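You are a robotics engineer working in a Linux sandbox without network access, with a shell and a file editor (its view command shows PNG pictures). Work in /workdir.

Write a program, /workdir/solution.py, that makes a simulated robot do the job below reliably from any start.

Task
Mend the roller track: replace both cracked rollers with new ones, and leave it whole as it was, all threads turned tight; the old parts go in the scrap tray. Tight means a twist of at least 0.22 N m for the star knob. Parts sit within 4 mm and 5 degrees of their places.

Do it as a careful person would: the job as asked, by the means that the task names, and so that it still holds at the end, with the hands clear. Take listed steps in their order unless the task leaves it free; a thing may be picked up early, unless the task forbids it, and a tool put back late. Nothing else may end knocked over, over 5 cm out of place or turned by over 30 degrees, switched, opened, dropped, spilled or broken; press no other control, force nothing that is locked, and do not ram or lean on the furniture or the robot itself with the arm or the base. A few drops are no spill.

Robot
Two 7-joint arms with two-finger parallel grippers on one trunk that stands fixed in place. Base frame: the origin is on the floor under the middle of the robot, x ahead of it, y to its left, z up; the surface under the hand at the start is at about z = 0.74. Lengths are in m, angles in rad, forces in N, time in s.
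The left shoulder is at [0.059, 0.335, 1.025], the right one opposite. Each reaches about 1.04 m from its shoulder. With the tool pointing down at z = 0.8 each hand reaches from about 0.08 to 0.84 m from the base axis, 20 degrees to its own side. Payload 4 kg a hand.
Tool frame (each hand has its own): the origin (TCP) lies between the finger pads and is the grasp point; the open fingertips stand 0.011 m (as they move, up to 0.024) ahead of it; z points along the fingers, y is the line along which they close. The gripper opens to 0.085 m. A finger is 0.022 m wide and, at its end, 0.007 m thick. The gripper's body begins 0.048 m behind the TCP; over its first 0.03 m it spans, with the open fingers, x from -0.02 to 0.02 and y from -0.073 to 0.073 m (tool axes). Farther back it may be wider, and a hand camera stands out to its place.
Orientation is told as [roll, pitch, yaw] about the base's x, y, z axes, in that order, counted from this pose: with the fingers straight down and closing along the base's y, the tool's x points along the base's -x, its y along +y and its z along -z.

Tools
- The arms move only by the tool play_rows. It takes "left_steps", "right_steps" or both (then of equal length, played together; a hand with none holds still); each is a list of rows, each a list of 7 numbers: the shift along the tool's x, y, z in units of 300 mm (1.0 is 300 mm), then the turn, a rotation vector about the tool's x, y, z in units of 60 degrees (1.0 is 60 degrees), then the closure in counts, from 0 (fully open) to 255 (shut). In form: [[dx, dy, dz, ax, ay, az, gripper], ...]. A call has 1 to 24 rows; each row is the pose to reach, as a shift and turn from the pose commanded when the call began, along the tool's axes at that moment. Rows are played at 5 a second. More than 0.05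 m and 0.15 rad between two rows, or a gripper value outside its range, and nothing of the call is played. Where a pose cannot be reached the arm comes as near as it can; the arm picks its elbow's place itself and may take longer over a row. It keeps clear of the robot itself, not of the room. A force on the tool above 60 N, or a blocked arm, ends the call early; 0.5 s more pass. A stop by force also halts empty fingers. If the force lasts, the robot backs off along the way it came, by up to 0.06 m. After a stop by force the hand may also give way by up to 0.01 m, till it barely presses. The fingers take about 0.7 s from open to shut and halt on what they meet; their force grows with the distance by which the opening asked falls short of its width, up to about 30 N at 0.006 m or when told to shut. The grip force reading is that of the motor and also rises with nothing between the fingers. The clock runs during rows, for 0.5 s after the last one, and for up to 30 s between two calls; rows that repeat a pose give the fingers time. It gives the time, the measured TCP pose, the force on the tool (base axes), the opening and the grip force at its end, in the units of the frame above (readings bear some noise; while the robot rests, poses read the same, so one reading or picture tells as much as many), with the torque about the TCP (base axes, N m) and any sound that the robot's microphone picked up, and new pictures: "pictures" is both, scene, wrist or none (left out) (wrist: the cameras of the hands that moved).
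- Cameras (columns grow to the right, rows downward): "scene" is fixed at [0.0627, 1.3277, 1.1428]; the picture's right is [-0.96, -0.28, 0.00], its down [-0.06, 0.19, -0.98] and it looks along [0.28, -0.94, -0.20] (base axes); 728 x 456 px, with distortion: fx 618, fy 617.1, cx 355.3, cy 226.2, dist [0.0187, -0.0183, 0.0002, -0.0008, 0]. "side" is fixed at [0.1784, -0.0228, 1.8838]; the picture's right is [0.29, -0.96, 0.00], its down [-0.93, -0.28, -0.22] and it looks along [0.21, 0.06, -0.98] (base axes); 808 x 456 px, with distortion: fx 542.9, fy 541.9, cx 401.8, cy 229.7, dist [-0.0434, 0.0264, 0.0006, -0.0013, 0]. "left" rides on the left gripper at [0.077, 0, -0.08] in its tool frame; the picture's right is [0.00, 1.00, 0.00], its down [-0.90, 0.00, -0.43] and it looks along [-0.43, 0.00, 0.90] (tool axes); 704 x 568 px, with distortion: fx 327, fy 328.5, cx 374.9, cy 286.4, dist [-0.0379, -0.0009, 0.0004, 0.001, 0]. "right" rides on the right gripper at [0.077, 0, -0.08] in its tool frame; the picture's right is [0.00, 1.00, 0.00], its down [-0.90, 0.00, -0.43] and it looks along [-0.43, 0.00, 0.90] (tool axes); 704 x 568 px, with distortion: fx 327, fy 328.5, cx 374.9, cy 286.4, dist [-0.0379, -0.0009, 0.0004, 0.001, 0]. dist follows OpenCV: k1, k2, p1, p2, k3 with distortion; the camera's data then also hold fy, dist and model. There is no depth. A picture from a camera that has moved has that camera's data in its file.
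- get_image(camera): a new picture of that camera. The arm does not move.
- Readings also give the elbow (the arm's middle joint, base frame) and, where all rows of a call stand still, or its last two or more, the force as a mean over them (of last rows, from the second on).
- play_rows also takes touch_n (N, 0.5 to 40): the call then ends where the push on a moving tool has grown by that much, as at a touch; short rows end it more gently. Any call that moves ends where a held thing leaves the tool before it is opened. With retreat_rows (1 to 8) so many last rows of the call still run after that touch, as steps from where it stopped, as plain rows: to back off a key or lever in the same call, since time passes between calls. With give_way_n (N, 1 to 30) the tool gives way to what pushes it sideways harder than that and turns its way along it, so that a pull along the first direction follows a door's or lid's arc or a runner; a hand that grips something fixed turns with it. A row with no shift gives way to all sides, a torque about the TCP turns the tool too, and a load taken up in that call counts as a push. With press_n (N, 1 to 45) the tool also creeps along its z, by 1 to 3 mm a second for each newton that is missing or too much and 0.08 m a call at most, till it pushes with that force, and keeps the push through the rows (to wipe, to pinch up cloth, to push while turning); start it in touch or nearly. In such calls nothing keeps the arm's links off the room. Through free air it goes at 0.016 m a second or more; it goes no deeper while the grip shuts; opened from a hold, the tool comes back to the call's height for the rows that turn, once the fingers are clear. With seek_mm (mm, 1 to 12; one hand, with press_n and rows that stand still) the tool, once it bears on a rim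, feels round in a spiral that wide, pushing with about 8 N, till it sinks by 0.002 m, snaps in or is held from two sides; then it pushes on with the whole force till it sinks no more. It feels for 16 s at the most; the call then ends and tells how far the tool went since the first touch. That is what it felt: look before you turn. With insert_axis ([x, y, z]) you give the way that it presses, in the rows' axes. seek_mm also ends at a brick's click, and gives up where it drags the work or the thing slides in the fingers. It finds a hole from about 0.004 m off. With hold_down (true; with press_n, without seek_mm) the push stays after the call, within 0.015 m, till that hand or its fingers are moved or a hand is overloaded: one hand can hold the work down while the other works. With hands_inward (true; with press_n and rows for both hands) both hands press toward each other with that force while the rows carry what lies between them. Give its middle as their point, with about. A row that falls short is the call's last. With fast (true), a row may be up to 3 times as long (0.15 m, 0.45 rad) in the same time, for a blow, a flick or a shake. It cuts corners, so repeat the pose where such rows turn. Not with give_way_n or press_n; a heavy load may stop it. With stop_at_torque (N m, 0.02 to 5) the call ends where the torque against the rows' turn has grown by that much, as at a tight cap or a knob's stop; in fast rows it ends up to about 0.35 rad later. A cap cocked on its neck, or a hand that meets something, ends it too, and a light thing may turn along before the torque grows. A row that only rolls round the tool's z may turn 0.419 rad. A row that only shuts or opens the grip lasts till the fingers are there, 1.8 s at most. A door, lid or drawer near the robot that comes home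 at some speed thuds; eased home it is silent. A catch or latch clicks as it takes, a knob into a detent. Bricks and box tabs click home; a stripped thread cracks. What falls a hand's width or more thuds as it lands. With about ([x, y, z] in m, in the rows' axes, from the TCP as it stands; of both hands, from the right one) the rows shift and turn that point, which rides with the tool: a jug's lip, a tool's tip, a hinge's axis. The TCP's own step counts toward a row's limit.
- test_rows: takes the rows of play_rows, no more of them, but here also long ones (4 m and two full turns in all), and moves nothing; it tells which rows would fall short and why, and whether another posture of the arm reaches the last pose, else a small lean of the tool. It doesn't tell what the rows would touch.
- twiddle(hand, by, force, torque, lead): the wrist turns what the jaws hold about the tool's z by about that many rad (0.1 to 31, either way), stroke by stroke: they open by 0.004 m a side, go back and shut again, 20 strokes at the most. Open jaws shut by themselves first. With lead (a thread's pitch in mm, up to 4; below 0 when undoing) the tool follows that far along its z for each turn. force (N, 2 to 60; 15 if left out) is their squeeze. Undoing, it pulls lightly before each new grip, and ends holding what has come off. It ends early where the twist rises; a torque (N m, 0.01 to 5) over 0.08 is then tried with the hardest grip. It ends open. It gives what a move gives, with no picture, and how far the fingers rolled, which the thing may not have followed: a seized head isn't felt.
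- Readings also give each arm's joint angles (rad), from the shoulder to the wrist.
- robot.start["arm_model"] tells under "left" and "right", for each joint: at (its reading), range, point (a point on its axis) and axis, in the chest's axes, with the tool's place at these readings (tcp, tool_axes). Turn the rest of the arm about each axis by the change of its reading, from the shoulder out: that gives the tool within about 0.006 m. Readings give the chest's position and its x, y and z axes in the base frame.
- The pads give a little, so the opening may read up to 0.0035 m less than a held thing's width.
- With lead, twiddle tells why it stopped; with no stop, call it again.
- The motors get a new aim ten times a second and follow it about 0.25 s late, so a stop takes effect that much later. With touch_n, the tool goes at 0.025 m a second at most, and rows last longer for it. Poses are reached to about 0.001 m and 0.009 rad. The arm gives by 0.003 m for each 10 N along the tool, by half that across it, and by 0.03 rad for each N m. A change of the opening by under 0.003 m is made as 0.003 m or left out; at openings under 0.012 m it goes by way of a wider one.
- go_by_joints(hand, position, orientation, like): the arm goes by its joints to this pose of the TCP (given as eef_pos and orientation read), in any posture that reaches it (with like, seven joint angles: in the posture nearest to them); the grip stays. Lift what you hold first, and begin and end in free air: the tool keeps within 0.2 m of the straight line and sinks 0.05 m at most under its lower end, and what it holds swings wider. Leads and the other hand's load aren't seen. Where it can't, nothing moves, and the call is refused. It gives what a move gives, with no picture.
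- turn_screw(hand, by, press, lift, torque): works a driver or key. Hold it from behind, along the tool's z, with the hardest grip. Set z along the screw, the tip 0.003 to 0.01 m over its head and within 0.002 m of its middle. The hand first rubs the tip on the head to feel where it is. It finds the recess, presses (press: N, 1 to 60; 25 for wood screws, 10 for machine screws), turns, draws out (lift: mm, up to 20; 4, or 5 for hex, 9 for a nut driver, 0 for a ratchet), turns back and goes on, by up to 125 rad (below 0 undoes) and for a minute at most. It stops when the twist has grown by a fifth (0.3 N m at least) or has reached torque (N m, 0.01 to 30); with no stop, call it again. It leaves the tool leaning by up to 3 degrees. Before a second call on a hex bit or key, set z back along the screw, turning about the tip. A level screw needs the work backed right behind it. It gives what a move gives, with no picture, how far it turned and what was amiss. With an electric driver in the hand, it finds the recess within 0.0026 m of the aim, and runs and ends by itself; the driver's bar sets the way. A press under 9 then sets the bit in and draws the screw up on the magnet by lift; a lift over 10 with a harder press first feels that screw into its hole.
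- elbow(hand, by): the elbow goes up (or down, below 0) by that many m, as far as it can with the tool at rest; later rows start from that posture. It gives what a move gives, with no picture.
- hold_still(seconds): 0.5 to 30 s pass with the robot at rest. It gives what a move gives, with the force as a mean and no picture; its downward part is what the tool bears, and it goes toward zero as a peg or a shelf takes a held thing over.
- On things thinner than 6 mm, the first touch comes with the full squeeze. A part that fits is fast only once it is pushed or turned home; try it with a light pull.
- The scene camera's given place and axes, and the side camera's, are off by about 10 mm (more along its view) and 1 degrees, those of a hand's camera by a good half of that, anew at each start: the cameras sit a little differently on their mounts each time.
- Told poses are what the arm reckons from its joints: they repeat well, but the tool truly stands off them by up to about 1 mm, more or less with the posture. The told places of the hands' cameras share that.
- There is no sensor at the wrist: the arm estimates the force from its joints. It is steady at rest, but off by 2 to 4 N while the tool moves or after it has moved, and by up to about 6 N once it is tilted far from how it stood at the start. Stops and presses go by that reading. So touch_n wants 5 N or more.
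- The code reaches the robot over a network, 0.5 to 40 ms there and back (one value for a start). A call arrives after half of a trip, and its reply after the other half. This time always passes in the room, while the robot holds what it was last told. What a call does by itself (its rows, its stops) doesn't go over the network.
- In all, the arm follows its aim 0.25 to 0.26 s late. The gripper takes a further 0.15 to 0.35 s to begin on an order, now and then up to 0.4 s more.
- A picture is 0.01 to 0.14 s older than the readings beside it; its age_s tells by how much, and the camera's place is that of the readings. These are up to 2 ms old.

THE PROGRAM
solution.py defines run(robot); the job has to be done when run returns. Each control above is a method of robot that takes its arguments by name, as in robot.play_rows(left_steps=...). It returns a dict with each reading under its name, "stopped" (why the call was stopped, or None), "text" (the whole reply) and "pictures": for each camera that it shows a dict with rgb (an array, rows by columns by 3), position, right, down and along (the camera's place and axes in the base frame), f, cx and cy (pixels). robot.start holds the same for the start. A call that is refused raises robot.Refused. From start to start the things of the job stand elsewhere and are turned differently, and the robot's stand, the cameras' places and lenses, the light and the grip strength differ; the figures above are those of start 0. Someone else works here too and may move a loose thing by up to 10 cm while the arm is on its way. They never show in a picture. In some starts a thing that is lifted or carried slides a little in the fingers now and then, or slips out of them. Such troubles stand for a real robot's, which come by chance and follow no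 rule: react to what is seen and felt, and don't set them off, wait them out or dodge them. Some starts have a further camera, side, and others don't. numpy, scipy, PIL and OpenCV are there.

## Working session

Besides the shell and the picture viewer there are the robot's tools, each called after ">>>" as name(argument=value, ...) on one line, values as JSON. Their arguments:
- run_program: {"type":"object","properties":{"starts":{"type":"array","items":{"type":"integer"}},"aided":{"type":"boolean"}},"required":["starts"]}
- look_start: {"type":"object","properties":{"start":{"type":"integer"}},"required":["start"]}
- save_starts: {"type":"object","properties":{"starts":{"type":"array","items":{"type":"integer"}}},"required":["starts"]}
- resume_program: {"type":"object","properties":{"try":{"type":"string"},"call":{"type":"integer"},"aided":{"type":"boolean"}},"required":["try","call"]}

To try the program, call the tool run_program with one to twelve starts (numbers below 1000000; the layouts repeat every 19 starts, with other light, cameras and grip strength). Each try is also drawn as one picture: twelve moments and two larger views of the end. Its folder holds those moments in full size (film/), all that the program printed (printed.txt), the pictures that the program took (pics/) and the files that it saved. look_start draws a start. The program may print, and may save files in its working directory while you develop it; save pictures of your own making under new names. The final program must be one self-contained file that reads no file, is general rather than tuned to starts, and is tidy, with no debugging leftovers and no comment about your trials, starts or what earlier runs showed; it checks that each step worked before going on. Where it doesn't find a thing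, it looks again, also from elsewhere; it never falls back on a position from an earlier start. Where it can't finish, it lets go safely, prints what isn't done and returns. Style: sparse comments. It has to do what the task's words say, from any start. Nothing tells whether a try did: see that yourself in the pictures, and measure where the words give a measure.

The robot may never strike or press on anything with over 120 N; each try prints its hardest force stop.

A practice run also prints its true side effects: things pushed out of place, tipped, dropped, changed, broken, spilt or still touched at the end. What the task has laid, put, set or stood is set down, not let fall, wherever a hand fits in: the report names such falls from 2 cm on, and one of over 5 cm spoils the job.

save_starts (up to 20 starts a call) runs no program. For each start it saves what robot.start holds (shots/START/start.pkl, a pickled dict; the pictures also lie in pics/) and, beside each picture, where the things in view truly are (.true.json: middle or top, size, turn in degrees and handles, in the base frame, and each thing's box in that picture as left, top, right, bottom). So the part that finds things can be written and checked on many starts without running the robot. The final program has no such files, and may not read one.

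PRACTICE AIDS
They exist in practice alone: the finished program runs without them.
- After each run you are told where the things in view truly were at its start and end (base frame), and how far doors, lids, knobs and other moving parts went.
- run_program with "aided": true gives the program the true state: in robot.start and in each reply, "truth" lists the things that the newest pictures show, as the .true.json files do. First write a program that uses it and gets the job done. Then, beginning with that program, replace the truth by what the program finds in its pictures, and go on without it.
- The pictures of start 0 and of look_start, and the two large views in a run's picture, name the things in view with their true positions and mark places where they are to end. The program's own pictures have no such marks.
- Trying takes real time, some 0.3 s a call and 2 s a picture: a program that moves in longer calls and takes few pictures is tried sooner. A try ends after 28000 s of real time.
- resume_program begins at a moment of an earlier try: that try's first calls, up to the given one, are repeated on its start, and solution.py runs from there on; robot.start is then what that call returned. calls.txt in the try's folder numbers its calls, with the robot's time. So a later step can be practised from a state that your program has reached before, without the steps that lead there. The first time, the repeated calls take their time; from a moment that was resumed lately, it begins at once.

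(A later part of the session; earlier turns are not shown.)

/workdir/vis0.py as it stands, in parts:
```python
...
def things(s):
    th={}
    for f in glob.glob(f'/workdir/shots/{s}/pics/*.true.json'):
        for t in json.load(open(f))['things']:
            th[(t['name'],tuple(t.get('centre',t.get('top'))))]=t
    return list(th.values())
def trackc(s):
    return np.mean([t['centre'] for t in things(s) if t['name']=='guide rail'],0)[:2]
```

View /workdir/pics/t.png

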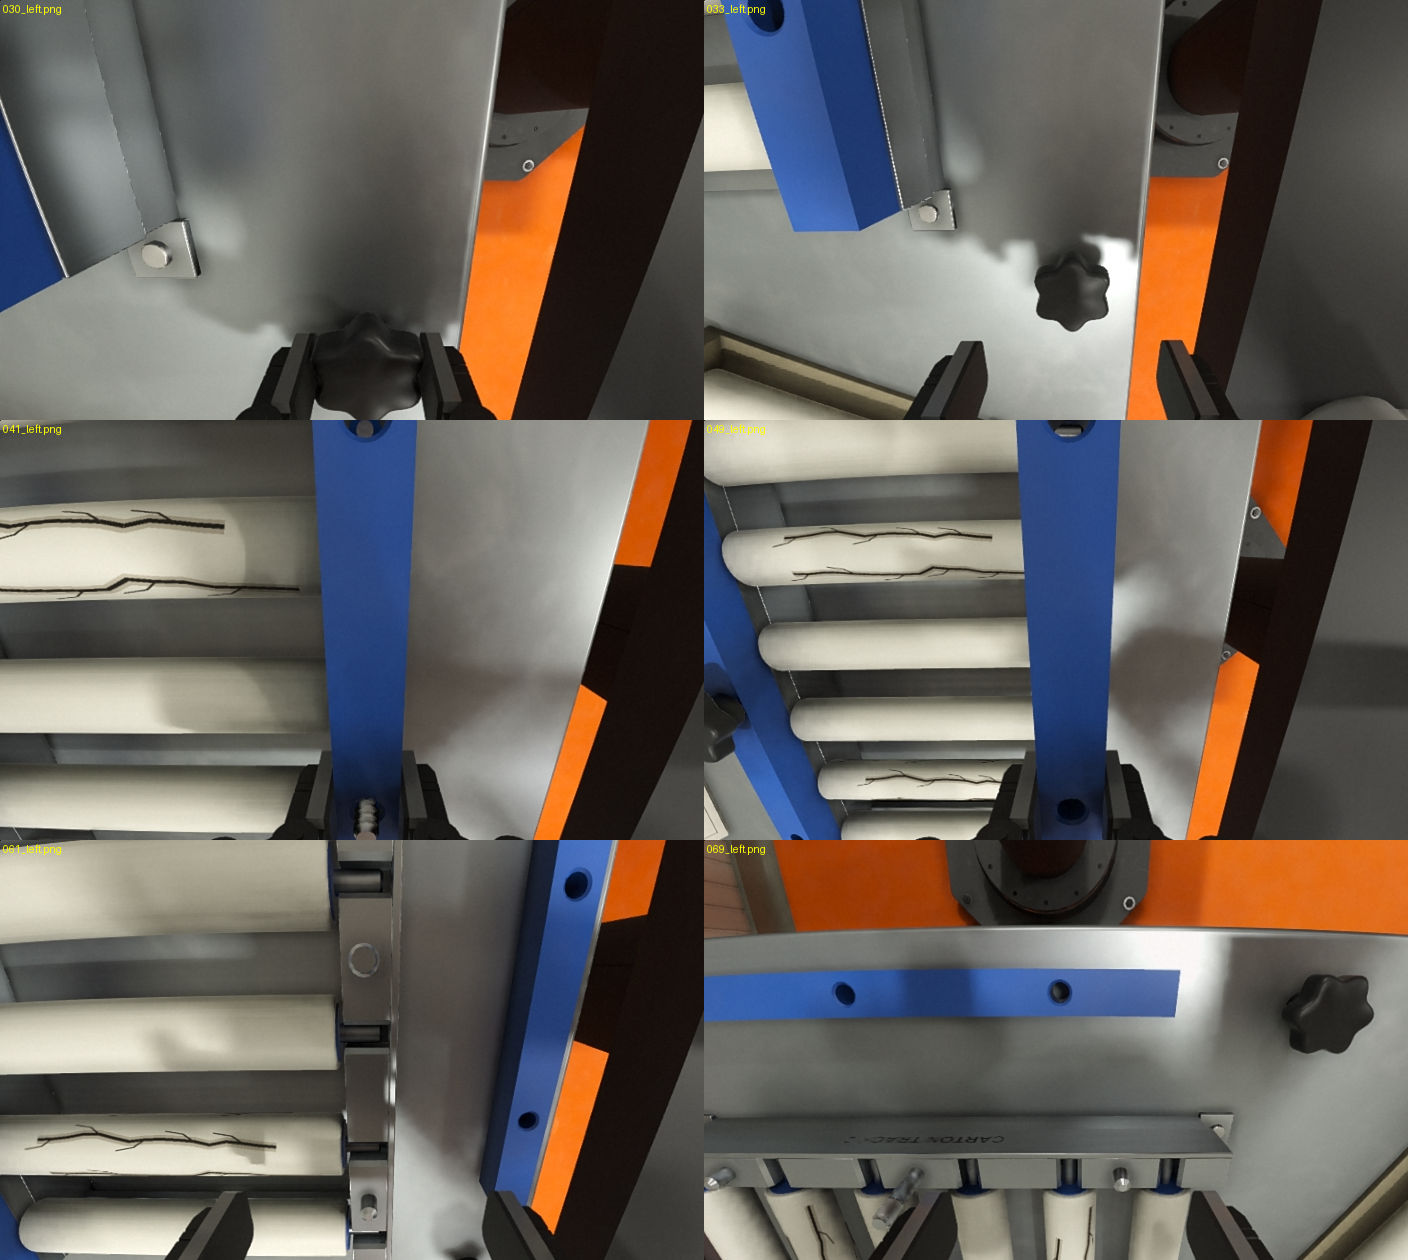

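```bash
cd /workdir; python3 - <<'E'
from vis0 import *
for s in range(19):
    c=trackc(s); th=things(s)
    d=pickle.load(open(f'shots/{s}/start.pkl','rb'))
    f=lambda t:(tuple(np.round(np.array(t['centre'])-[*c,0],3).tolist()),t['yaw'],t['tilt'])
    print(s,c.round(3),'side' in d['pictures'],[f(t) for t in th if t['name']=='roller' and t['centre'][2]<0.78],[f(t)[:2] for t in th if t['name']=='roller cradle'],[f(t)[:2] for t in th if t['name']=='leaflet'], set(t['name'] for t in th)-{'roller','cracked roller','guide rail','leaflet','roller cradle','scrap tray','star knob','track scrap'})
d=pickle.load(open('shots/0/start.pkl','rb'))
print(d.keys()); print(d['arm_model']['right']); print(json.dumps(things(0)[0]))
E
cat runs/007_start0/calls.txt | head -30
```

```text
0 [ 0.445 -0.02 ] True [((0.017, 0.464, 0.758), 135.0, 2), ((-0.019, 0.314, 0.766), -115.0, 0)] [((-0.005, 0.343, 0.756), -115.0)] [] set()
1 [ 0.395 -0.02 ] True [((-0.005, 0.427, 0.755), 56.0, 0), ((-0.019, 0.266, 0.766), -91.0, 0)] [((-0.018, 0.298, 0.756), -91.0)] [((0.326, -0.084, 0.873), -80.0)] set()
2 [0.395 0.03 ] True [((0.044, 0.399, 0.758), -40.0, 2), ((0.041, 0.207, 0.755), 83.0, 0)] [((0.061, 0.288, 0.756), -93.0)] [((0.284, -0.062, 0.873), -99.0)] set()
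3 [0.545 0.03 ] True [((0.068, 0.385, 0.755), 90.0, 0), ((0.146, 0.146, 0.755), -177.0, 0)] [((0.0, 0.3, 0.756), -90.0)] [((0.313, -0.035, 0.873), -84.0)] set()
4 [0.545 0.03 ] True [((0.035, 0.234, 0.755), -86.0, 174), ((0.106, 0.46, 0.757), -67.0, 149)] [((0.074, 0.341, 0.756), -112.0)] [] set()
5 [ 0.545 -0.07 ] True [((-0.01, 0.421, 0.758), -114.0, 2), ((0.03, 0.284, 0.766), -66.0, 0)] [((0.017, 0.313, 0.756), -66.0)] [] set()
6 [ 0.495 -0.02 ] True [((0.069, 0.424, 0.758), -33.0, 2), ((-0.018, 0.199, 0.755), -86.0, 170)] [((0.03, 0.322, 0.756), -92.0)] [] set()
7 [ 0.395 -0.02 ] True [((0.042, 0.405, 0.758), 173.0, 2), ((-0.007, 0.263, 0.766), -108.0, 0)] [((0.003, 0.293, 0.756), -108.0)] [((0.283, -0.093, 0.873), -82.0)] set()
8 [0.495 0.08 ] True [((-0.019, 0.427, 0.755), 68.0, 0), ((0.026, 0.209, 0.755), 93.0, 0)] [((-0.021, 0.285, 0.756), -86.0)] [] set()
9 [0.445 0.08 ] True [((-0.109, 0.288, 0.76), 172.0, 0), ((0.156, 0.15, 0.755), 12.0, 0)] [((-0.075, 0.275, 0.756), -94.0)] [((0.342, 0.071, 0.873), -90.0)] set()
10 [0.495 0.08 ] True [((-0.054, 0.397, 0.758), 145.0, 3), ((-0.038, 0.269, 0.766), -92.0, 0)] [((-0.037, 0.301, 0.756), -92.0)] [] set()
11 [0.545 0.08 ] True [((0.013, 0.427, 0.757), -28.0, 2), ((0.065, 0.197, 0.755), 84.0, 165)] [((0.043, 0.311, 0.756), -78.0)] [] set()
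12 [0.495 0.08 ] True [((-0.018, 0.423, 0.755), -81.0, 0), ((0.049, 0.22, 0.766), -78.0, 0)] [((0.042, 0.251, 0.756), -78.0)] [] set()
13 [0.495 0.03 ] True [((-0.106, 0.376, 0.755), 58.0, 0), ((-0.073, 0.227, 0.766), -93.0, 0)] [((-0.071, 0.259, 0.756), -93.0)] [((0.306, -0.078, 0.873), -88.0)] set()
14 [0.395 0.08 ] True [((-0.133, 0.222, 0.755), -78.0, 0), ((-0.075, 0.285, 0.766), -87.0, 0)] [((-0.077, 0.317, 0.756), -87.0)] [((0.29, 0.075, 0.873), -85.0)] set()
15 [ 0.495 -0.07 ] True [((-0.103, 0.376, 0.755), 85.0, 0), ((-0.079, 0.243, 0.766), -108.0, 0)] [((-0.068, 0.273, 0.756), -108.0)] [] set()
16 [0.645 0.03 ] True [((-0.002, 0.303, 0.76), 8.0, 0), ((0.14, 0.208, 0.755), 179.0, 0)] [((-0.03, 0.3, 0.756), -88.0)] [] set()
17 [ 0.395 -0.02 ] True [((0.093, 0.395, 0.76), -51.0, 0), ((0.104, 0.255, 0.758), -99.0, 5)] [((0.071, 0.332, 0.756), -77.0)] [((0.299, -0.022, 0.873), -88.0)] set()
18 [0.395 0.03 ] True [((0.065, 0.29, 0.766), -88.0, 0), ((0.037, 0.397, 0.755), 81.0, 0)] [((0.066, 0.258, 0.756), -88.0)] [((0.324, 0.077, 0.873), -79.0)] set()
dict_keys(['stopped', 'text', 'time_s', 'left_eef_pos', 'left_orientation', 'left_force', 'left_moment', 'left_gripper_width', 'left_grasp_force', 'left_joint angles', 'left_elbow', 'right_eef_pos', 'right_orientation', 'right_force', 'right_moment', 'right_gripper_width', 'right_grasp_force', 'right_joint angles', 'right_elbow', 'chest position', 'chest axes', 'pictures', 'arm_model'])
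{'at': [-0.3468, 0.34348, -1.02905, 1.50884, 0.29426, 1.45403, 2.45079], 'range': [[-3.05433, 3.05433], [-2.19911, 2.19911], [-3.05433, 3.05433], [0.03491, 2.53073], [-3.05433, 3.05433], [-2.04204, 2.04204], [-3.05433, 3.05433]], 'point': [[0.06, -0.33, -0.1284], [0.0582, -0.3351, 0.0], [0.1226, -0.3651, 0.1981], [0.1855, -0.3844, 0.398], [0.3415, -0.2477, 0.3759], [0.4225, -0.1806, 0.3637], [0.4225, -0.1802, 0.1963]], 'axis': [[0.0, 0.0, 1.0], [0.3399, 0.9405, 0.0], [-0.3166, 0.1144, -0.9416], [-0.5835, 0.7591, 0.2885], [-0.766, -0.6325, 0.115], [-0.6367, 0.7711, 0.0004], [-0.0009, -0.0013, 1.0]], 'slides': [False, False, False, False, False, False, False], 'tcp': [0.4226, -0.18, 0.0542], 'tool_axes': [[-1.0, 0.0007, -0.0009], [0.0007, 1.0, 0.0013], [0.0009, 0.0013, -1.0]]}
{"name": "roller", "centre": [0.445, 0.11, 0.782], "size": [0.029, 0.212, 0.029], "yaw": -90.0, "tilt": 0, "foot_top_z": [0.767, 0.797], "box": [320, 127, 354, 287]}
1 2.2 s play_rows
2 10.7 s go_by_joints
3 12.2 s play_rows
4 13.5 s play_rows
5 15.2 s play_rows
6 16.3 s play_rows
7 16.3 s get_image
8 17.4 s play_rows
9 17.4 s get_image
10 18.5 s play_rows
11 18.5 s get_image
12 19.6 s play_rows
13 19.6 s get_image
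14 20.8 s play_rows
15 20.8 s get_image
16 21.9 s play_rows
17 21.9 s get_image
18 23.0 s play_rows
19 23.0 s get_image
20 24.1 s play_rows
21 24.2 s get_image
22 25.3 s play_rows
23 25.3 s get_image
24 26.4 s play_rows
25 26.4 s get_image
26 27.5 s play_rows
27 27.5 s get_image
28 28.6 s play_rows
29 28.6 s get_image
30 29.8 s play_rows
```

```bash
mkdir -p /workdir/src && cd /workdir && cat > m1.py <<'E'
import numpy as np, cv2, pickle
from scipy.spatial.transform import Rotation as Rot

X, Y, Z = np.eye(3)
DOWN = np.diag([-1.0, 1.0, -1.0])
UPPER_ARM, FOREARM, HAND = 0.421, 0.314, 0.31
SHUT = 0.0

def rot(v):
    return Rot.from_rotvec(v).as_matrix()

def rotvec(R):
    return Rot.from_matrix(R).as_rotvec()

def unit(v):
    return v / (np.linalg.norm(v, axis=-1, keepdims=True) + 1e-12)

def wrap(a, period=2 * np.pi):
    return (a + period / 2) % period - period / 2

def heading(v):
    return np.arctan2(v[1], v[0])

def tool(yaw, lean=np.zeros(3)):
    return rot(lean) @ rot(yaw * Z) @ DOWN

def yaw_and_lean(R):
    axis = np.cross(-Z, R[:, 2])
    lean = unit(axis) * np.arctan2(np.linalg.norm(axis), -R[2, 2])
    return heading((rot(-lean) @ R @ DOWN)[:, 0]), lean

class Slipped(Exception):
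    pass

class Arm:
    def __init__(self, robot, side):
        self.robot, self.side = robot, side
        self.shoulder = np.array([0.06, 0.33 if side == 'left' else -0.33, 1.025])
        self.read(robot.start)
        self.opening = 0.085 if self.width > 0.07 else 0.0
        self.aim = self.p, self.R

    def read(self, reply):
        get = lambda name: np.array(reply[f'{self.side}_{name}'], float)
        self.r = reply
        self.p, self.R = get('eef_pos'), Rot.from_euler('xyz', get('orientation')).as_matrix() @ DOWN
        self.force, self.moment, self.elbow = get('force'), get('moment'), get('elbow')
        self.width, self.joints = float(get('gripper_width')), get('joint angles')
        return reply

    def posture(self, p, R, elbow=None):
        """Shoulder-to-wrist distance, wrist bend and wrist roll, by default with the elbow on top."""
        wrist = p - HAND * R[:, 2]
        reach = np.linalg.norm(wrist - self.shoulder)
        if elbow is None:
            out = (wrist - self.shoulder) / reach
            along = (reach ** 2 + UPPER_ARM ** 2 - FOREARM ** 2) / (2 * reach)
            elbow = self.shoulder + along * out + np.sqrt(max(UPPER_ARM ** 2 - along ** 2, 0)) * unit(Z - out[2] * out)
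        forearm = unit(wrist - elbow) @ R
        return reach, np.arccos(forearm[2]), np.arctan2(forearm[1], forearm[0])

    def play(self, poses, **options):
        p0, R0 = self.aim
        rows = [[*(R0.T @ (p - p0) / 0.3), *(rotvec(R0.T @ R) / np.radians(60)), np.clip(255 - 3000 * w, 0, 255)] for p, R, w in poses]
        reply = self.read(self.robot.play_rows(**{self.side + '_steps': np.array(rows).tolist()}, **options))
        self.opening = poses[-1][2]
        self.short = 'out of reach' in reply['text']
        lost = reply['stopped'] or self.short or 'press_n' in options
        self.aim = (self.p, self.R) if lost else poses[-1][:2]
        if reply['stopped'] or self.short: print('   !', reply['time_s'], reply['stopped'], self.short)
        return reply['stopped']

    def follow(self, poses, **options):
        for i in range(0, len(poses), 24):
            stopped = self.play(poses[i:i + 24], **options)
            if stopped or self.short:
                return stopped

    def move(self, p, R=None, opening=None, step=0.04, turn=0.14, free=True, hold=0, **options):
        R = self.aim[1] if R is None else R
        opening = self.opening if opening is None else opening
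        if free:
            self.aim = self.p, self.R
        p0, R0 = self.aim
        (yaw0, lean0), (yaw1, lean1) = yaw_and_lean(R0), yaw_and_lean(R)
        swing = heading(p - self.shoulder) - heading(p0 - self.shoulder)
        expected = swing + self.posture(p, R)[2] - self.posture(p0, R0, self.elbow)[2]
        spin = wrap(yaw1 - yaw0)
        if abs(spin) > 0.2 or abs(swing) > 0.2:
            spin = expected + wrap(spin - expected)
        n = int(np.ceil(max(np.linalg.norm(p - p0) / step, (abs(spin) + np.linalg.norm(lean1 - lean0)) / turn, 1)))
        poses = [(p0 + (p - p0) * t, tool(yaw0 + spin * t, lean0 + (lean1 - lean0) * t), opening) for t in np.arange(1, n + 1) / n]
        return self.follow(poses + poses[-1:] * hold, **options)

    def settle(self, p, R):
        for _ in range(4):
            if np.linalg.norm(p - self.p) < 0.0003 and np.linalg.norm(rotvec(R @ self.R.T)) < 0.003:
                break
            self.move(p, R, hold=1)

    def grip(self, opening):
        self.play([(*self.aim, opening)])
        return self.width

    def lift_elbow(self):
        self.read(self.robot.elbow(hand=self.side, by=0.3))
        self.aim = self.p, self.R

    def state(self, tag):
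        y, l = yaw_and_lean(self.R)
        print(f"{self.r['time_s']:.0f} {self.side[0]} {tag}: p {self.p.round(4)} err {((self.p-self.aim[0])*1000).round(1)} yaw {np.degrees(y):.1f} F {self.force} M {self.moment} w {self.width} q {self.joints.round(2)} post {np.round(self.posture(self.p,self.R,self.elbow),2)}")

def truth(robot, cam='scene'):
    return robot.get_image(camera=cam)['truth']

def show(T, name, near, tag=''):
    c = [t for t in T if t['name'] == name]
    if not c: print('   T none', name); return None
    t = min(c, key=lambda t: np.linalg.norm(np.array(t['centre']) - near))
    print('   T', tag, name, t['centre'], t['yaw'], t['tilt'], t['foot_top_z'])
    return t
E
cat > ex7.py <<'E'

def run(robot):
    np.set_printoptions(suppress=True, linewidth=220)
    L, A = Arm(robot, 'left'), Arm(robot, 'right')
    c = np.mean([t['centre'] for t in robot.start['truth'] if t['name'] == 'guide rail'], 0); c[2] = 0
    L.state('start'); A.state('start')
    L.move(np.array([0.4, 0.5, 1.05]), tool(np.pi)); L.state('parked'); L.lift_elbow(); L.state('elbow')
    for side in (-1,):
        k = c + [side * 0.1, 0, 0.846]
        mid = heading(k - A.shoulder) + np.pi
        y0 = mid - np.radians(150); y0 -= wrap(y0 - np.radians(30), np.radians(60))
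        A.move(k + 0.08 * Z, tool(mid), 0.049); A.state('above'); A.lift_elbow(); A.state('elbow')
        A.move(k + 0.04 * Z, tool(y0)); A.settle(k + 0.04 * Z, tool(y0))
        A.move(k, step=0.02); A.settle(k, tool(y0)); A.state('at')
        S = np.radians(300)
        for i in range(10):
            A.grip(SHUT); A.state('shut')
            A.play([(k, tool(y0 + S * t), SHUT) for t in np.arange(1, 14) / 13]); A.state('turned')
            k = k + 0.00125 * S / 2 / np.pi * Z
            A.play([(k + 0.002 * Z, tool(y0 + S), SHUT)] * 2); A.state('pull')
            if i >= 5: show(truth(robot, 'right'), 'star knob', k)
            if i == 9: break
            A.play([(k, tool(y0 + S), SHUT), (k, tool(y0 + S), 0.049)] + [(k, tool(y0 + S * (1 - t)), 0.049) for t in np.arange(1, 14) / 13]); A.state('back')
            if i >= 7: k = k - 0.00125 * S / 2 / np.pi * Z
E
cat m1.py ex7.py > solution.py
```

```text
(no output)
```

>>> run_program(starts=[0], aided=true)

```text
start 0: the program ran to its end; ended at 139 s after 57 calls; force stops 0; side effects: track knob is still touched; picture: runs/009_start0/film.png
truly, at the start (base frame, m): roller middle [0.445, 0.11, 0.782], turned -90.0 degrees; roller middle [0.462, 0.444, 0.758], turned 135.0 degrees; roller middle [0.445, 0.006, 0.782], turned -90.0 degrees; roller middle [0.445, -0.046, 0.782], turned -90.0 degrees; roller middle [0.426, 0.294, 0.766], turned -115.0 degrees; roller middle [0.445, -0.15, 0.782], turned -90.0 degrees; guide rail middle [0.345, -0.02, 0.805], turned -90.0 degrees; guide rail middle [0.545, -0.02, 0.805], turned -90.0 degrees; star knob middle [0.345, -0.02, 0.832], turned -90.0 degrees; star knob middle [0.545, -0.02, 0.832], turned -90.0 degrees; cracked roller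 middle [0.445, 0.058, 0.782], turned -90.0 degrees; cracked roller middle [0.445, -0.098, 0.782], turned -90.0 degrees; track scrap top [0.445, -0.33, 0.744], turned -90.0 degrees; scrap tray middle [0.445, -0.33, 0.757], turned -90.0 degrees; roller cradle middle [0.44, 0.323, 0.756], turned -115.0 degrees
truly, at the end (base frame, m): roller middle [0.445, 0.11, 0.782], turned -90.0 degrees; roller middle [0.462, 0.444, 0.758], turned 135.0 degrees; roller middle [0.445, 0.006, 0.782], turned -90.0 degrees; roller middle [0.445, -0.046, 0.782], turned -90.0 degrees; roller middle [0.426, 0.294, 0.766], turned -115.0 degrees; roller middle [0.445, -0.15, 0.782], turned -90.0 degrees; guide rail middle [0.345, -0.02, 0.805], turned -90.0 degrees; guide rail middle [0.545, -0.02, 0.805], turned -90.0 degrees; star knob middle [0.345, -0.02, 0.842], turned 30.0 degrees; star knob middle [0.545, -0.02, 0.832], turned -90.0 degrees; cracked roller middle [0.445, 0.058, 0.782], turned -90.0 degrees; cracked roller middle [0.445, -0.098, 0.782], turned -90.0 degrees; track scrap top [0.445, -0.33, 0.744], turned -90.0 degrees; scrap tray middle [0.445, -0.33, 0.757], turned -90.0 degrees; roller cradle middle [0.44, 0.323, 0.756], turned -115.0 degrees; leaflet middle [0.782, -0.059, 0.873], turned -96.0 degrees
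tar knob [0.345, -0.02, 0.84] -149.0 0 [0.825, 0.854]
108 r back: p [ 0.3453 -0.0194  0.8528] err [ 0.3  0.6 -0.5] yaw 89.7 F [ 0.7 -0.1  1.7] M [-0.06  0.16  0.04] w 0.0488 q [ 1.62  0.91  1.37  1.91 -0.98  1.21 -1.47] post [ 0.44  1.19 -1.49]
110 r shut: p [ 0.3449 -0.0196  0.8528] err [-0.1  0.4 -0.5] yaw 90.0 F [0.5 2.5 0.8] M [-0.09  0.23  0.05] w 0.0352 q [ 1.62  0.91  1.37  1.91 -0.97  1.21 -1.47] post [ 0.44  1.19 -1.48]
114 r turned: p [ 0.345  -0.0203  0.8533] err [ 0.  -0.3  0. ] yaw 30.1 F [-1.1 -2.   4.8] M [-0.12  0.11 -0.01] w 0.0352 q [ 0.09  0.93 -1.27  1.85  0.99  1.16  1.94] post [0.44 1.18 1.93]
115 r pull: p [ 0.3454 -0.0202  0.8554] err [ 0.4 -0.2 -0.9] yaw 30.0 F [0.2 0.1 0.6] M [-0.11  0.   -0.06] w 0.0352 q [ 0.09  0.92 -1.28  1.85  0.98  1.17  1.95] post [0.44 1.18 1.93]
   T  star knob [0.345, -0.02, 0.843] 150.0 1 [0.828, 0.857]
120 r back: p [ 0.3454 -0.02    0.8541] err [ 0.4  0.  -0.2] yaw 90.0 F [ 1.4 -1.   0.1] M [0.   0.18 0.03] w 0.0488 q [ 1.62  0.89  1.34  1.91 -0.96  1.18 -1.48] post [ 0.44  1.17 -1.5 ]
122 r shut: p [ 0.3453 -0.0202  0.854 ] err [ 0.3 -0.2 -0.3] yaw 90.0 F [-0.6 -1.1  0.7] M [-0.14  0.29 -0.07] w 0.0352 q [ 1.61  0.88  1.34  1.91 -0.95  1.19 -1.48] post [ 0.44  1.17 -1.5 ]
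126 r turned: p [ 0.3445 -0.0207  0.8542] err [-0.5 -0.7  0.9] yaw 30.5 F [-1.7 -1.5  2.9] M [ 0.08  0.61 -0.05] w 0.0352 q [ 0.07  1.   -1.36  1.85  1.04  1.24  1.91] post [0.44 1.26 1.89]
127 r pull: p [ 0.3447 -0.0209  0.8557] err [-0.3 -0.9 -0.6] yaw 30.5 F [-1.5 -1.3 -0.6] M [ 0.11  0.52 -0.05] w 0.0352 q [ 0.07  0.99 -1.36  1.85  1.03  1.24  1.91] post [0.44 1.26 1.9 ]
   T  star knob [0.345, -0.02, 0.842] 91.0 1 [0.827, 0.857]
132 r back: p [ 0.3451 -0.0194  0.8538] err [ 0.1  0.6 -0.5] yaw 89.9 F [0.9 0.6 1.4] M [-0.28 -0.08 -0.13] w 0.0488 q [ 1.62  0.9   1.36  1.91 -0.96  1.2  -1.48] post [ 0.44  1.18 -1.49]
134 r shut: p [ 0.3453 -0.0199  0.8538] err [ 0.3  0.1 -0.5] yaw 89.9 F [1.  1.1 1.4] M [-0.29  0.   -0.12] w 0.0352 q [ 1.62  0.9   1.36  1.91 -0.96  1.2  -1.48] post [ 0.44  1.18 -1.49]
138 r turned: p [ 0.3448 -0.0206  0.8539] err [-0.2 -0.6  0.6] yaw 30.2 F [-2.6 -0.3  2.9] M [-0.27  0.39 -0.09] w 0.0352 q [ 0.08  0.96 -1.32  1.85  1.02  1.2   1.92] post [0.44 1.22 1.91]
139 r pull: p [ 0.3447 -0.0208  0.8554] err [-0.3 -0.8 -0.9] yaw 30.2 F [-2.3 -0.3 -0.7] M [-0.18  0.39 -0.14] w 0.0352 q [ 0.08  0.96 -1.32  1.85  1.01  1.2   1.92] post [0.44 1.22 1.91]
   T  star knob [0.345, -0.02, 0.842] 30.0 1 [0.827, 0.856]
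```

```bash
cd /workdir; cut -c1-215 runs/009_start0/printed.txt | head -48
```

```text
0 l start: p [0.4356 0.1468 1.077 ] err [0. 0. 0.] yaw 0.0 F [-0.4 -0.1  0.3] M [ 0.01 -0.05 -0.02] w 0.0851 q [-0.14  0.37 -0.86  1.44  0.28  1.46  2.42] post [ 0.55  1.47 -2.4 ]
0 r start: p [ 0.4225 -0.1799  1.0788] err [0. 0. 0.] yaw 0.0 F [0.  0.  0.1] M [ 0.01  0.01 -0.01] w 0.0851 q [-0.35  0.34 -1.03  1.51  0.3   1.45  2.45] post [0.53 1.46 2.43]
5 l parked: p [0.4003 0.5005 1.0495] err [ 0.3  0.5 -0.5] yaw -179.8 F [-0.2 -0.4  0.1] M [ 0.04 -0.13  0.09] w 0.0851 q [-0.57  0.19 -0.12  1.64  0.02  1.31  0.44] post [ 0.51  1.32 -0.42]
6 l elbow: p [0.4002 0.4998 1.0496] err [0. 0. 0.] yaw -180.0 F [-0.2 -0.5 -0.3] M [ 0.04 -0.1   0.09] w 0.0851 q [-0.57  0.18 -0.12  1.64  0.02  1.31  0.44] post [ 0.51  1.31 -0.42]
10 r above: p [ 0.3451 -0.0202  0.9255] err [ 0.1 -0.2 -0.5] yaw -132.9 F [ 0.4 -1.2  1.5] M [ 0.03 -0.06 -0.15] w 0.0492 q [ 0.52  0.44 -0.43  1.76  0.21  0.99 -0.21] post [ 0.47  1.   -0.23]
11 r elbow: p [ 0.3451 -0.0203  0.9258] err [0. 0. 0.] yaw -132.7 F [ 0.3 -1.4  0.9] M [ 0.16 -0.08 -0.14] w 0.0492 q [ 0.71  0.4  -0.16  1.77  0.08  0.97 -0.07] post [ 0.47  0.98 -0.1 ]
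23 r at: p [ 0.3451 -0.0195  0.8461] err [0.1 0.5 0.1] yaw 90.0 F [0.3 0.3 1.3] M [-0.14 -0.05 -0.25] w 0.0492 q [ 1.12  0.55  0.41  1.89 -0.3   0.77 -2.1 ] post [ 0.44  0.77 -2.13]
25 r shut: p [ 0.3449 -0.0195  0.8463] err [-0.1  0.5  0.3] yaw 90.1 F [-3.6  1.1  3. ] M [ 0.07  0.12 -0.31] w 0.0352 q [ 1.11  0.55  0.41  1.89 -0.3   0.77 -2.1 ] post [ 0.44  0.76 -2.13]
29 r turned: p [ 0.3449 -0.0201  0.8474] err [-0.1 -0.1  1.4] yaw 30.1 F [-2.9 -1.8  1.7] M [ 0.06 -0.26 -0.07] w 0.0352 q [ 0.07  1.12 -1.48  1.86  1.15  1.37  1.81] post [0.44 1.38 1.8 ]
30 r pull: p [ 0.3449 -0.0202  0.8474] err [-0.1 -0.2 -1.6] yaw 30.1 F [-2.3 -0.4 -2.5] M [ 0.06 -0.28 -0.06] w 0.0352 q [ 0.07  1.12 -1.48  1.86  1.15  1.36  1.81] post [0.44 1.39 1.8 ]
36 r back: p [ 0.3458 -0.0198  0.8466] err [ 0.8  0.2 -0.4] yaw 89.9 F [ 1.6  0.7 -0.4] M [-0.28  0.11 -0.22] w 0.0488 q [ 1.6   0.9   1.33  1.91 -0.97  1.18 -1.47] post [ 0.44  1.16 -1.48]
37 r shut: p [ 0.3449 -0.0198  0.8465] err [-0.1  0.2 -0.5] yaw 89.8 F [-2.1  0.6  0.4] M [-0.41  0.11 -0.23] w 0.0352 q [ 1.61  0.9   1.33  1.92 -0.97  1.18 -1.47] post [ 0.44  1.16 -1.49]
42 r turned: p [ 0.3445 -0.0204  0.8479] err [-0.5 -0.4  0.9] yaw 30.2 F [-3.3 -1.   1.5] M [-0.16  0.17 -0.23] w 0.0352 q [ 0.1   0.94 -1.27  1.86  1.    1.16  1.93] post [0.44 1.18 1.92]
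42 r pull: p [ 0.3446 -0.0204  0.8479] err [-0.4 -0.4 -2.2] yaw 30.4 F [-2.4  0.2 -5.2] M [-0.16  0.07 -0.2 ] w 0.0352 q [ 0.1   0.94 -1.27  1.86  1.    1.16  1.94] post [0.44 1.18 1.92]
48 r back: p [ 0.346  -0.0196  0.8487] err [1.  0.4 0.6] yaw 89.5 F [-0.7  0.4 -0.1] M [-0.13 -0.16 -0.2 ] w 0.0488 q [ 1.59  0.86  1.28  1.91 -0.93  1.13 -1.52] post [ 0.44  1.12 -1.53]
49 r shut: p [ 0.3449 -0.0196  0.8481] err [-0.1  0.4  0. ] yaw 89.9 F [-2.7  0.7  0.4] M [ 0.02 -0.09 -0.31] w 0.0352 q [ 1.59  0.86  1.27  1.91 -0.93  1.13 -1.52] post [ 0.44  1.12 -1.53]
54 r turned: p [ 0.3448 -0.0202  0.8493] err [-0.2 -0.2  1.2] yaw 30.3 F [-3.4 -3.8  2.9] M [-0.35  0.31 -0.11] w 0.0352 q [ 0.1   0.95 -1.28  1.85  1.    1.18  1.93] post [0.44 1.19 1.92]
54 r pull: p [ 0.3448 -0.0202  0.8493] err [-0.2 -0.2 -1.8] yaw 30.3 F [-2.7 -2.4 -4.3] M [-0.33  0.27 -0.11] w 0.0352 q [ 0.1   0.95 -1.28  1.85  1.    1.18  1.93] post [0.44 1.19 1.92]
60 r back: p [ 0.3461 -0.0199  0.8495] err [1.1 0.1 0.4] yaw 89.7 F [ 1.4 -1.1 -0.1] M [ 0.08  0.1  -0.02] w 0.0488 q [ 1.62  0.92  1.38  1.91 -0.99  1.21 -1.46] post [ 0.44  1.2  -1.47]
61 r shut: p [ 0.3446 -0.0205  0.849 ] err [-0.4 -0.5 -0.1] yaw 90.1 F [ 1.5 -0.1  0.3] M [ 0.04  0.24 -0.06] w 0.0352 q [ 1.62  0.92  1.37  1.91 -0.99  1.21 -1.45] post [ 0.44  1.19 -1.46]
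66 r turned: p [ 0.3442 -0.0205  0.8503] err [-0.8 -0.5  1.2] yaw 30.3 F [-4.8 -2.7  1.1] M [-0.4   0.11 -0.06] w 0.0352 q [ 0.09  0.95 -1.29  1.85  1.    1.18  1.93] post [0.44 1.2  1.92]
67 r pull: p [ 0.3442 -0.0206  0.8503] err [-0.8 -0.6 -1.9] yaw 30.2 F [-3.7  1.6 -4. ] M [-0.52 -0.16 -0.06] w 0.0352 q [ 0.09  0.95 -1.29  1.85  1.    1.18  1.93] post [0.44 1.2  1.92]
72 r back: p [ 0.345  -0.02    0.8503] err [0.  0.  0.1] yaw 89.9 F [1.5 0.6 0.4] M [-0.14  0.1  -0.22] w 0.0488 q [ 1.61  0.9   1.34  1.91 -0.96  1.19 -1.48] post [ 0.44  1.18 -1.49]
73 r shut: p [ 0.3449 -0.0201  0.8502] err [-0.1 -0.1  0. ] yaw 89.8 F [0.8 0.9 1.3] M [-0.12  0.15 -0.22] w 0.0352 q [ 1.61  0.9   1.34  1.91 -0.96  1.19 -1.48] post [ 0.44  1.17 -1.49]
78 r turned: p [ 0.3443 -0.0205  0.8512] err [-0.7 -0.5  1. ] yaw 30.3 F [-3.6 -3.5  0.5] M [-0.02  0.1  -0.14] w 0.0352 q [ 0.08  1.02 -1.37  1.85  1.06  1.26  1.88] post [0.44 1.28 1.87]
78 r pull: p [ 0.3443 -0.0205  0.8513] err [-0.7 -0.5 -1.9] yaw 30.3 F [-2.6 -2.  -5.8] M [ 0.    0.06 -0.12] w 0.0352 q [ 0.08  1.01 -1.37  1.85  1.06  1.26  1.88] post [0.44 1.28 1.87]
84 r back: p [ 0.3456 -0.0197  0.8507] err [ 0.6  0.3 -0.5] yaw 89.8 F [1.3 1.  1.1] M [-0.17  0.15 -0.04] w 0.0488 q [ 1.62  0.91  1.36  1.91 -0.98  1.2  -1.47] post [ 0.44  1.19 -1.48]
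86 r shut: p [ 0.3448 -0.0201  0.8508] err [-0.2 -0.1 -0.4] yaw 90.0 F [-1.1  0.6  1.2] M [-0.23  0.12 -0.23] w 0.0352 q [ 1.62  0.91  1.36  1.91 -0.97  1.2  -1.47] post [ 0.44  1.18 -1.48]
90 r turned: p [ 0.3444 -0.0205  0.8518] err [-0.6 -0.5  0.6] yaw 30.3 F [-3.  -1.8  1.5] M [-0.23  0.39 -0.17] w 0.0352 q [ 0.09  0.96 -1.3   1.85  1.01  1.2   1.92] post [0.44 1.21 1.91]
91 r pull: p [ 0.3444 -0.0205  0.8519] err [-0.6 -0.5 -2.4] yaw 30.3 F [-3.2  0.  -6.1] M [-0.1   0.23 -0.13] w 0.0352 q [ 0.09  0.96 -1.3   1.85  1.01  1.19  1.93] post [0.44 1.21 1.92]
   T  star knob [0.345, -0.02, 0.839] -89.0 0 [0.824, 0.853]
97 r back: p [ 0.3455 -0.0201  0.8521] err [ 0.5 -0.1 -0.2] yaw 89.9 F [-0.1 -1.2  0.5] M [ 0.05  0.   -0.31] w 0.0488 q [ 1.63  0.94  1.4   1.91 -1.    1.24 -1.44] post [ 0.44  1.23 -1.45]
98 r shut: p [ 0.345  -0.0204  0.8522] err [ 0.  -0.4 -0.1] yaw 89.9 F [-2.2 -1.6  0.3] M [ 0.05 -0.02 -0.27] w 0.0352 q [ 1.62  0.94  1.4   1.91 -1.    1.24 -1.44] post [ 0.44  1.23 -1.45]
103 r turned: p [ 0.3439 -0.0207  0.8532] err [-1.1 -0.7  0.9] yaw 30.5 F [-5. -2.  1.] M [-0.15  0.02 -0.29] w 0.0352 q [ 0.09  0.96 -1.32  1.85  1.01  1.2   1.92] post [0.44 1.22 1.91]
104 r pull: p [ 0.3439 -0.0207  0.8533] err [-1.1 -0.7 -2. ] yaw 30.5 F [-4.5 -0.7 -3.5] M [-0.19 -0.02 -0.29] w 0.0352 q [ 0.08  0.96 -1.32  1.85  1.01  1.2   1.92] post [0.44 1.22 1.91]
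   T  star knob [0.345, -0.02, 0.84] -149.0 0 [0.825, 0.854]
108 r back: p [ 0.3453 -0.0194  0.8528] err [ 0.3  0.6 -0.5] yaw 89.7 F [ 0.7 -0.1  1.7] M [-0.06  0.16  0.04] w 0.0488 q [ 1.62  0.91  1.37  1.91 -0.98  1.21 -1.47] post [ 0.44  1.19 -1.49]
110 r shut: p [ 0.3449 -0.0196  0.8528] err [-0.1  0.4 -0.5] yaw 90.0 F [0.5 2.5 0.8] M [-0.09  0.23  0.05] w 0.0352 q [ 1.62  0.91  1.37  1.91 -0.97  1.21 -1.47] post [ 0.44  1.19 -1.48]
114 r turned: p [ 0.345  -0.0203  0.8533] err [ 0.  -0.3  0. ] yaw 30.1 F [-1.1 -2.   4.8] M [-0.12  0.11 -0.01] w 0.0352 q [ 0.09  0.93 -1.27  1.85  0.99  1.16  1.94] post [0.44 1.18 1.93]
115 r pull: p [ 0.3454 -0.0202  0.8554] err [ 0.4 -0.2 -0.9] yaw 30.0 F [0.2 0.1 0.6] M [-0.11  0.   -0.06] w 0.0352 q [ 0.09  0.92 -1.28  1.85  0.98  1.17  1.95] post [0.44 1.18 1.93]
   T  star knob [0.345, -0.02, 0.843] 150.0 1 [0.828, 0.857]
120 r back: p [ 0.3454 -0.02    0.8541] err [ 0.4  0.  -0.2] yaw 90.0 F [ 1.4 -1.   0.1] M [0.   0.18 0.03] w 0.0488 q [ 1.62  0.89  1.34  1.91 -0.96  1.18 -1.48] post [ 0.44  1.17 -1.5 ]
122 r shut: p [ 0.3453 -0.0202  0.854 ] err [ 0.3 -0.2 -0.3] yaw 90.0 F [-0.6 -1.1  0.7] M [-0.14  0.29 -0.07] w 0.0352 q [ 1.61  0.88  1.34  1.91 -0.95  1.19 -1.48] post [ 0.44  1.17 -1.5 ]
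126 r turned: p [ 0.3445 -0.0207  0.8542] err [-0.5 -0.7  0.9] yaw 30.5 F [-1.7 -1.5  2.9] M [ 0.08  0.61 -0.05] w 0.0352 q [ 0.07  1.   -1.36  1.85  1.04  1.24  1.91] post [0.44 1.26 1.89]
127 r pull: p [ 0.3447 -0.0209  0.8557] err [-0.3 -0.9 -0.6] yaw 30.5 F [-1.5 -1.3 -0.6] M [ 0.11  0.52 -0.05] w 0.0352 q [ 0.07  0.99 -1.36  1.85  1.03  1.24  1.91] post [0.44 1.26 1.9 ]
   T  star knob [0.345, -0.02, 0.842] 91.0 1 [0.827, 0.857]
132 r back: p [ 0.3451 -0.0194  0.8538] err [ 0.1  0.6 -0.5] yaw 89.9 F [0.9 0.6 1.4] M [-0.28 -0.08 -0.13] w 0.0488 q [ 1.62  0.9   1.36  1.91 -0.96  1.2  -1.48] post [ 0.44  1.18 -1.49]
134 r shut: p [ 0.3453 -0.0199  0.8538] err [ 0.3  0.1 -0.5] yaw 89.9 F [1.  1.1 1.4] M [-0.29  0.   -0.12] w 0.0352 q [ 1.62  0.9   1.36  1.91 -0.96  1.2  -1.48] post [ 0.44  1.18 -1.49]
```

```bash
cd /workdir && cat > a1.py <<'E'

LOG = []
def snap(arm, tag):
    r = arm.robot.get_image(camera=arm.side)
    LOG.append(dict(side=arm.side, tag=tag, pic=r['pictures'][arm.side], p=arm.p, R=arm.R, w=arm.width, truth=r.get('truth'), t=r['time_s']))
    return r.get('truth')

def travel(arm, p, R, height, opening=None):
    if arm.p[2] < height - 0.005: arm.move(np.r_[arm.p[:2], height], step=0.025)
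    s = arm.move(np.r_[p[:2], max(height, p[2])], R, opening)
    if s: raise Slipped(s)

def nearest(T, name, near):
    return min([t for t in T if t['name'] == name], key=lambda t: np.linalg.norm(np.array(t['centre']) - near))

def best_yaw(arm, p, yaw, period):
    mid = heading(p - arm.shoulder) + np.pi
    return mid + wrap(yaw - mid, period)

def pick(arm, name, near, dz, period, yaw_off, opening, height=0.9, look=True):
    near = np.array(near)
    travel(arm, near, tool(best_yaw(arm, near, yaw_off, period)), height, opening)
    for i in range(3):
        t = nearest(snap(arm, 'pre ' + name), name, near)
        d = np.linalg.norm(np.array(t['centre']) - near)
        near = np.array(t['centre'])
        if d > 0.003: print('   MOVED', name, d, near)
        yaw = best_yaw(arm, near, np.radians(t['yaw'] + 90) + (0 if 'knob' not in name else np.radians(30)), period)
        if 'rail' in name: yaw = best_yaw(arm, near, np.radians(t['yaw']), period)
        p, R = near + dz * Z, tool(yaw)
        if d < 0.003 and i: break
        arm.move(p + 0.05 * Z, R); arm.settle(p + 0.05 * Z, R)
    arm.move(p, R, step=0.01); arm.settle(p, R)
    arm.grip(SHUT); arm.state('picked ' + name)
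    return p, R

def lift(arm, name, z):
    s = arm.move(np.r_[arm.aim[0][:2], z], step=0.015, free=False)
    T = snap(arm, 'lifted ' + name)
    arm.state('lifted'); inhand(arm, T, name)
    if s or arm.width < 0.01: raise Slipped(s)

def inhand(arm, T, name):
    t = nearest(T, name, arm.p)
    print('   in hand', name, (arm.R.T @ (np.array(t['centre']) - arm.p) * 1000).round(1), round(wrap(t['yaw'] - np.degrees(yaw_and_lean(arm.R)[0]), 60 if 'knob' in name else 90), 1), t['tilt'], t['foot_top_z'])

def put(arm, name, p, R, opening, height, above=0.012, release=True):
    travel(arm, p, R, height)
    s = arm.move(p + above * Z, R, step=0.02); arm.settle(p + above * Z, R)
    inhand(arm, snap(arm, 'carried ' + name), name)
    if s or arm.width < 0.01: raise Slipped(s)
    arm.move(p - 0.004 * Z, R, step=0.002, touch_n=6)
    print('   contact', ((arm.p - p) * 1000).round(1), arm.force)
    if not release: return
    arm.grip(opening)
    arm.move(arm.p + 0.05 * Z, step=0.02)
    show(snap(arm, 'put ' + name), name, p, 'put')

S = np.radians(240)
def stroke_start(arm, k, flats, sign):
    y0 = heading(k - arm.shoulder) + np.pi - sign * S / 2
    return y0 - wrap(y0 - flats, np.radians(60))

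def unscrew(A, k):
    y0 = stroke_start(A, k, np.radians(30), 1)
    travel(A, k, tool(y0 + S / 2), 0.9, 0.049); A.lift_elbow()
    snap(A, 'knob on')
    A.move(k + 0.04 * Z, tool(y0)); A.settle(k + 0.04 * Z, tool(y0))
    A.move(k, step=0.02); A.settle(k, tool(y0))
    for i in range(14):
        A.play([(k, tool(y0), SHUT)] + [(k, tool(y0 + S * t), SHUT) for t in np.arange(1, 12) / 11])
        k = k + 0.00125 * S / 2 / np.pi * Z
        z = A.p[2]
        if i > 5:
            A.play([(k + 0.003 * Z, tool(y0 + S), SHUT)] * 2)
            if A.p[2] - z > 0.001: break
        A.play([(k, tool(y0 + S), SHUT), (k, tool(y0 + S), 0.049)] + [(k, tool(y0 + S * (1 - t)), 0.049) for t in np.arange(1, 12) / 11])
    A.state(f'off after {i + 1}')

def screw(A, k, park):
    p, R = pick(A, 'star knob', park, 0.014, np.radians(60), 0, 0.055)
    lift(A, 'star knob', 0.89)
    y0 = heading(k - A.shoulder) + np.pi + S / 2
    travel(A, k, tool(y0 - S / 2), 0.89); A.lift_elbow()
    put(A, 'star knob', k + 0.007 * Z, tool(y0), 0, 0.89, release=False)
    k = A.p.copy() - 0.001 * Z
    for i in range(14):
        s = A.play([(k, tool(y0), SHUT)] + [(k, tool(y0 - S * t), SHUT) for t in np.arange(1, 31 if i > 7 else 12)[:23] / (23 if i > 7 else 11)], stop_at_torque=0.4)
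        A.state(f'stroke {i}')
        if i in (0, 1): show(snap(A, 'screwing'), 'star knob', k)
        if s: break
        k = k - 0.00125 * S / 2 / np.pi * Z
        A.play([(k, tool(y0 - S), 0.049)] + [(k, tool(y0 - S * (1 - t)), 0.049) for t in np.arange(1, 12) / 11])
    A.grip(0.055); A.move(A.p + 0.05 * Z, step=0.02)
    show(snap(A, 'tight'), 'star knob', k)

def job(robot, c, T0):
    L, A = Arm(robot, 'left'), Arm(robot, 'right')
    L.move(np.array([0.4, 0.5, 1.05]), tool(np.pi))
    kp = {-1: c + [-0.07, -0.555, 0.754], 1: c + [0.03, -0.555, 0.754]}
    rp = {-1: c + [-0.02, -0.425, 0.753], 1: c + [-0.02, -0.49, 0.753]}
    for s in (-1, 1):
        unscrew(A, c + [s * 0.1, 0, 0.846])
        lift(A, 'star knob', 0.89)
        put(A, 'star knob', kp[s] + 0.014 * Z, tool(heading(kp[s] - A.shoulder) + np.pi), 0.055, 0.89)
    for s in (1, -1):
        p, R = pick(A, 'guide rail', c + [s * 0.1, 0, 0.805], 0.0125, np.pi, -np.pi / 2, 0.04)
        lift(A, 'guide rail', 0.87)
        put(A, 'guide rail', rp[s] + 0.0125 * Z, tool(np.pi), 0.035, 0.87)
    for s, dy in ((-1.5, -0.022), (1.5, 0.022)):
        p, R = pick(A, 'cracked roller', c + [0, s * 0.052, 0.782], 0.012, np.pi, 0, 0.04)
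        lift(A, 'cracked roller', 0.87)
        put(A, 'cracked roller', c + [0, -0.31 + dy, 0.7585 + 0.012], tool(np.pi), 0.037, 0.87)
    travel(A, np.array([0.4, -0.5, 1.05]), tool(np.pi), 1.0)
    travel(L, c + [0, 0.32, 1.0], tool(np.pi), 1.0)
    T = snap(L, 'spares') + truth(robot)
    spares = {tuple(t['centre']): t for t in T if t['name'] == 'roller' and t['centre'][2] < 0.775}
    for s, t in zip((-1.5, 1.5), spares.values()):
        p, R = pick(L, 'roller', t['centre'], 0.012, np.pi, np.radians(t['yaw'] + 90), 0.04)
        lift(L, 'roller', 0.87)
        put(L, 'roller', c + [0, s * 0.052, 0.782 + 0.012], tool(np.pi), 0.04, 0.87, above=0.025)
    travel(L, np.array([0.4, 0.5, 1.05]), tool(np.pi), 1.0)
    for s in (-1, 1):
        p, R = pick(A, 'guide rail', rp[s], 0.0125, np.pi, 0, 0.04)
        lift(A, 'guide rail', 0.87)
        put(A, 'guide rail', c + [s * 0.1, 0, 0.805 + 0.0125], tool(-np.pi / 2), 0.04, 0.87, above=0.045)
    for s in (1, -1):
        screw(A, c + [s * 0.1, 0, 0.846], kp[s])
    travel(A, np.array([0.4, -0.5, 1.05]), tool(np.pi), 1.0)
E
cat > ex8.py <<'E'

def run(robot):
    np.set_printoptions(suppress=True, linewidth=220)
    T0 = robot.start['truth']
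    c = np.mean([t['centre'] for t in T0 if t['name'] == 'guide rail'], 0); c[2] = 0
    try:
        job(robot, c, T0)
    except Slipped as e:
        print('SLIPPED', e)
        for a in ('left', 'right'): robot.get_image(camera=a)
    finally:
        pickle.dump((c, LOG), open('log.pkl', 'wb'))
E
cat m1.py a1.py ex8.py > solution.py
```

```text
(no output)
```

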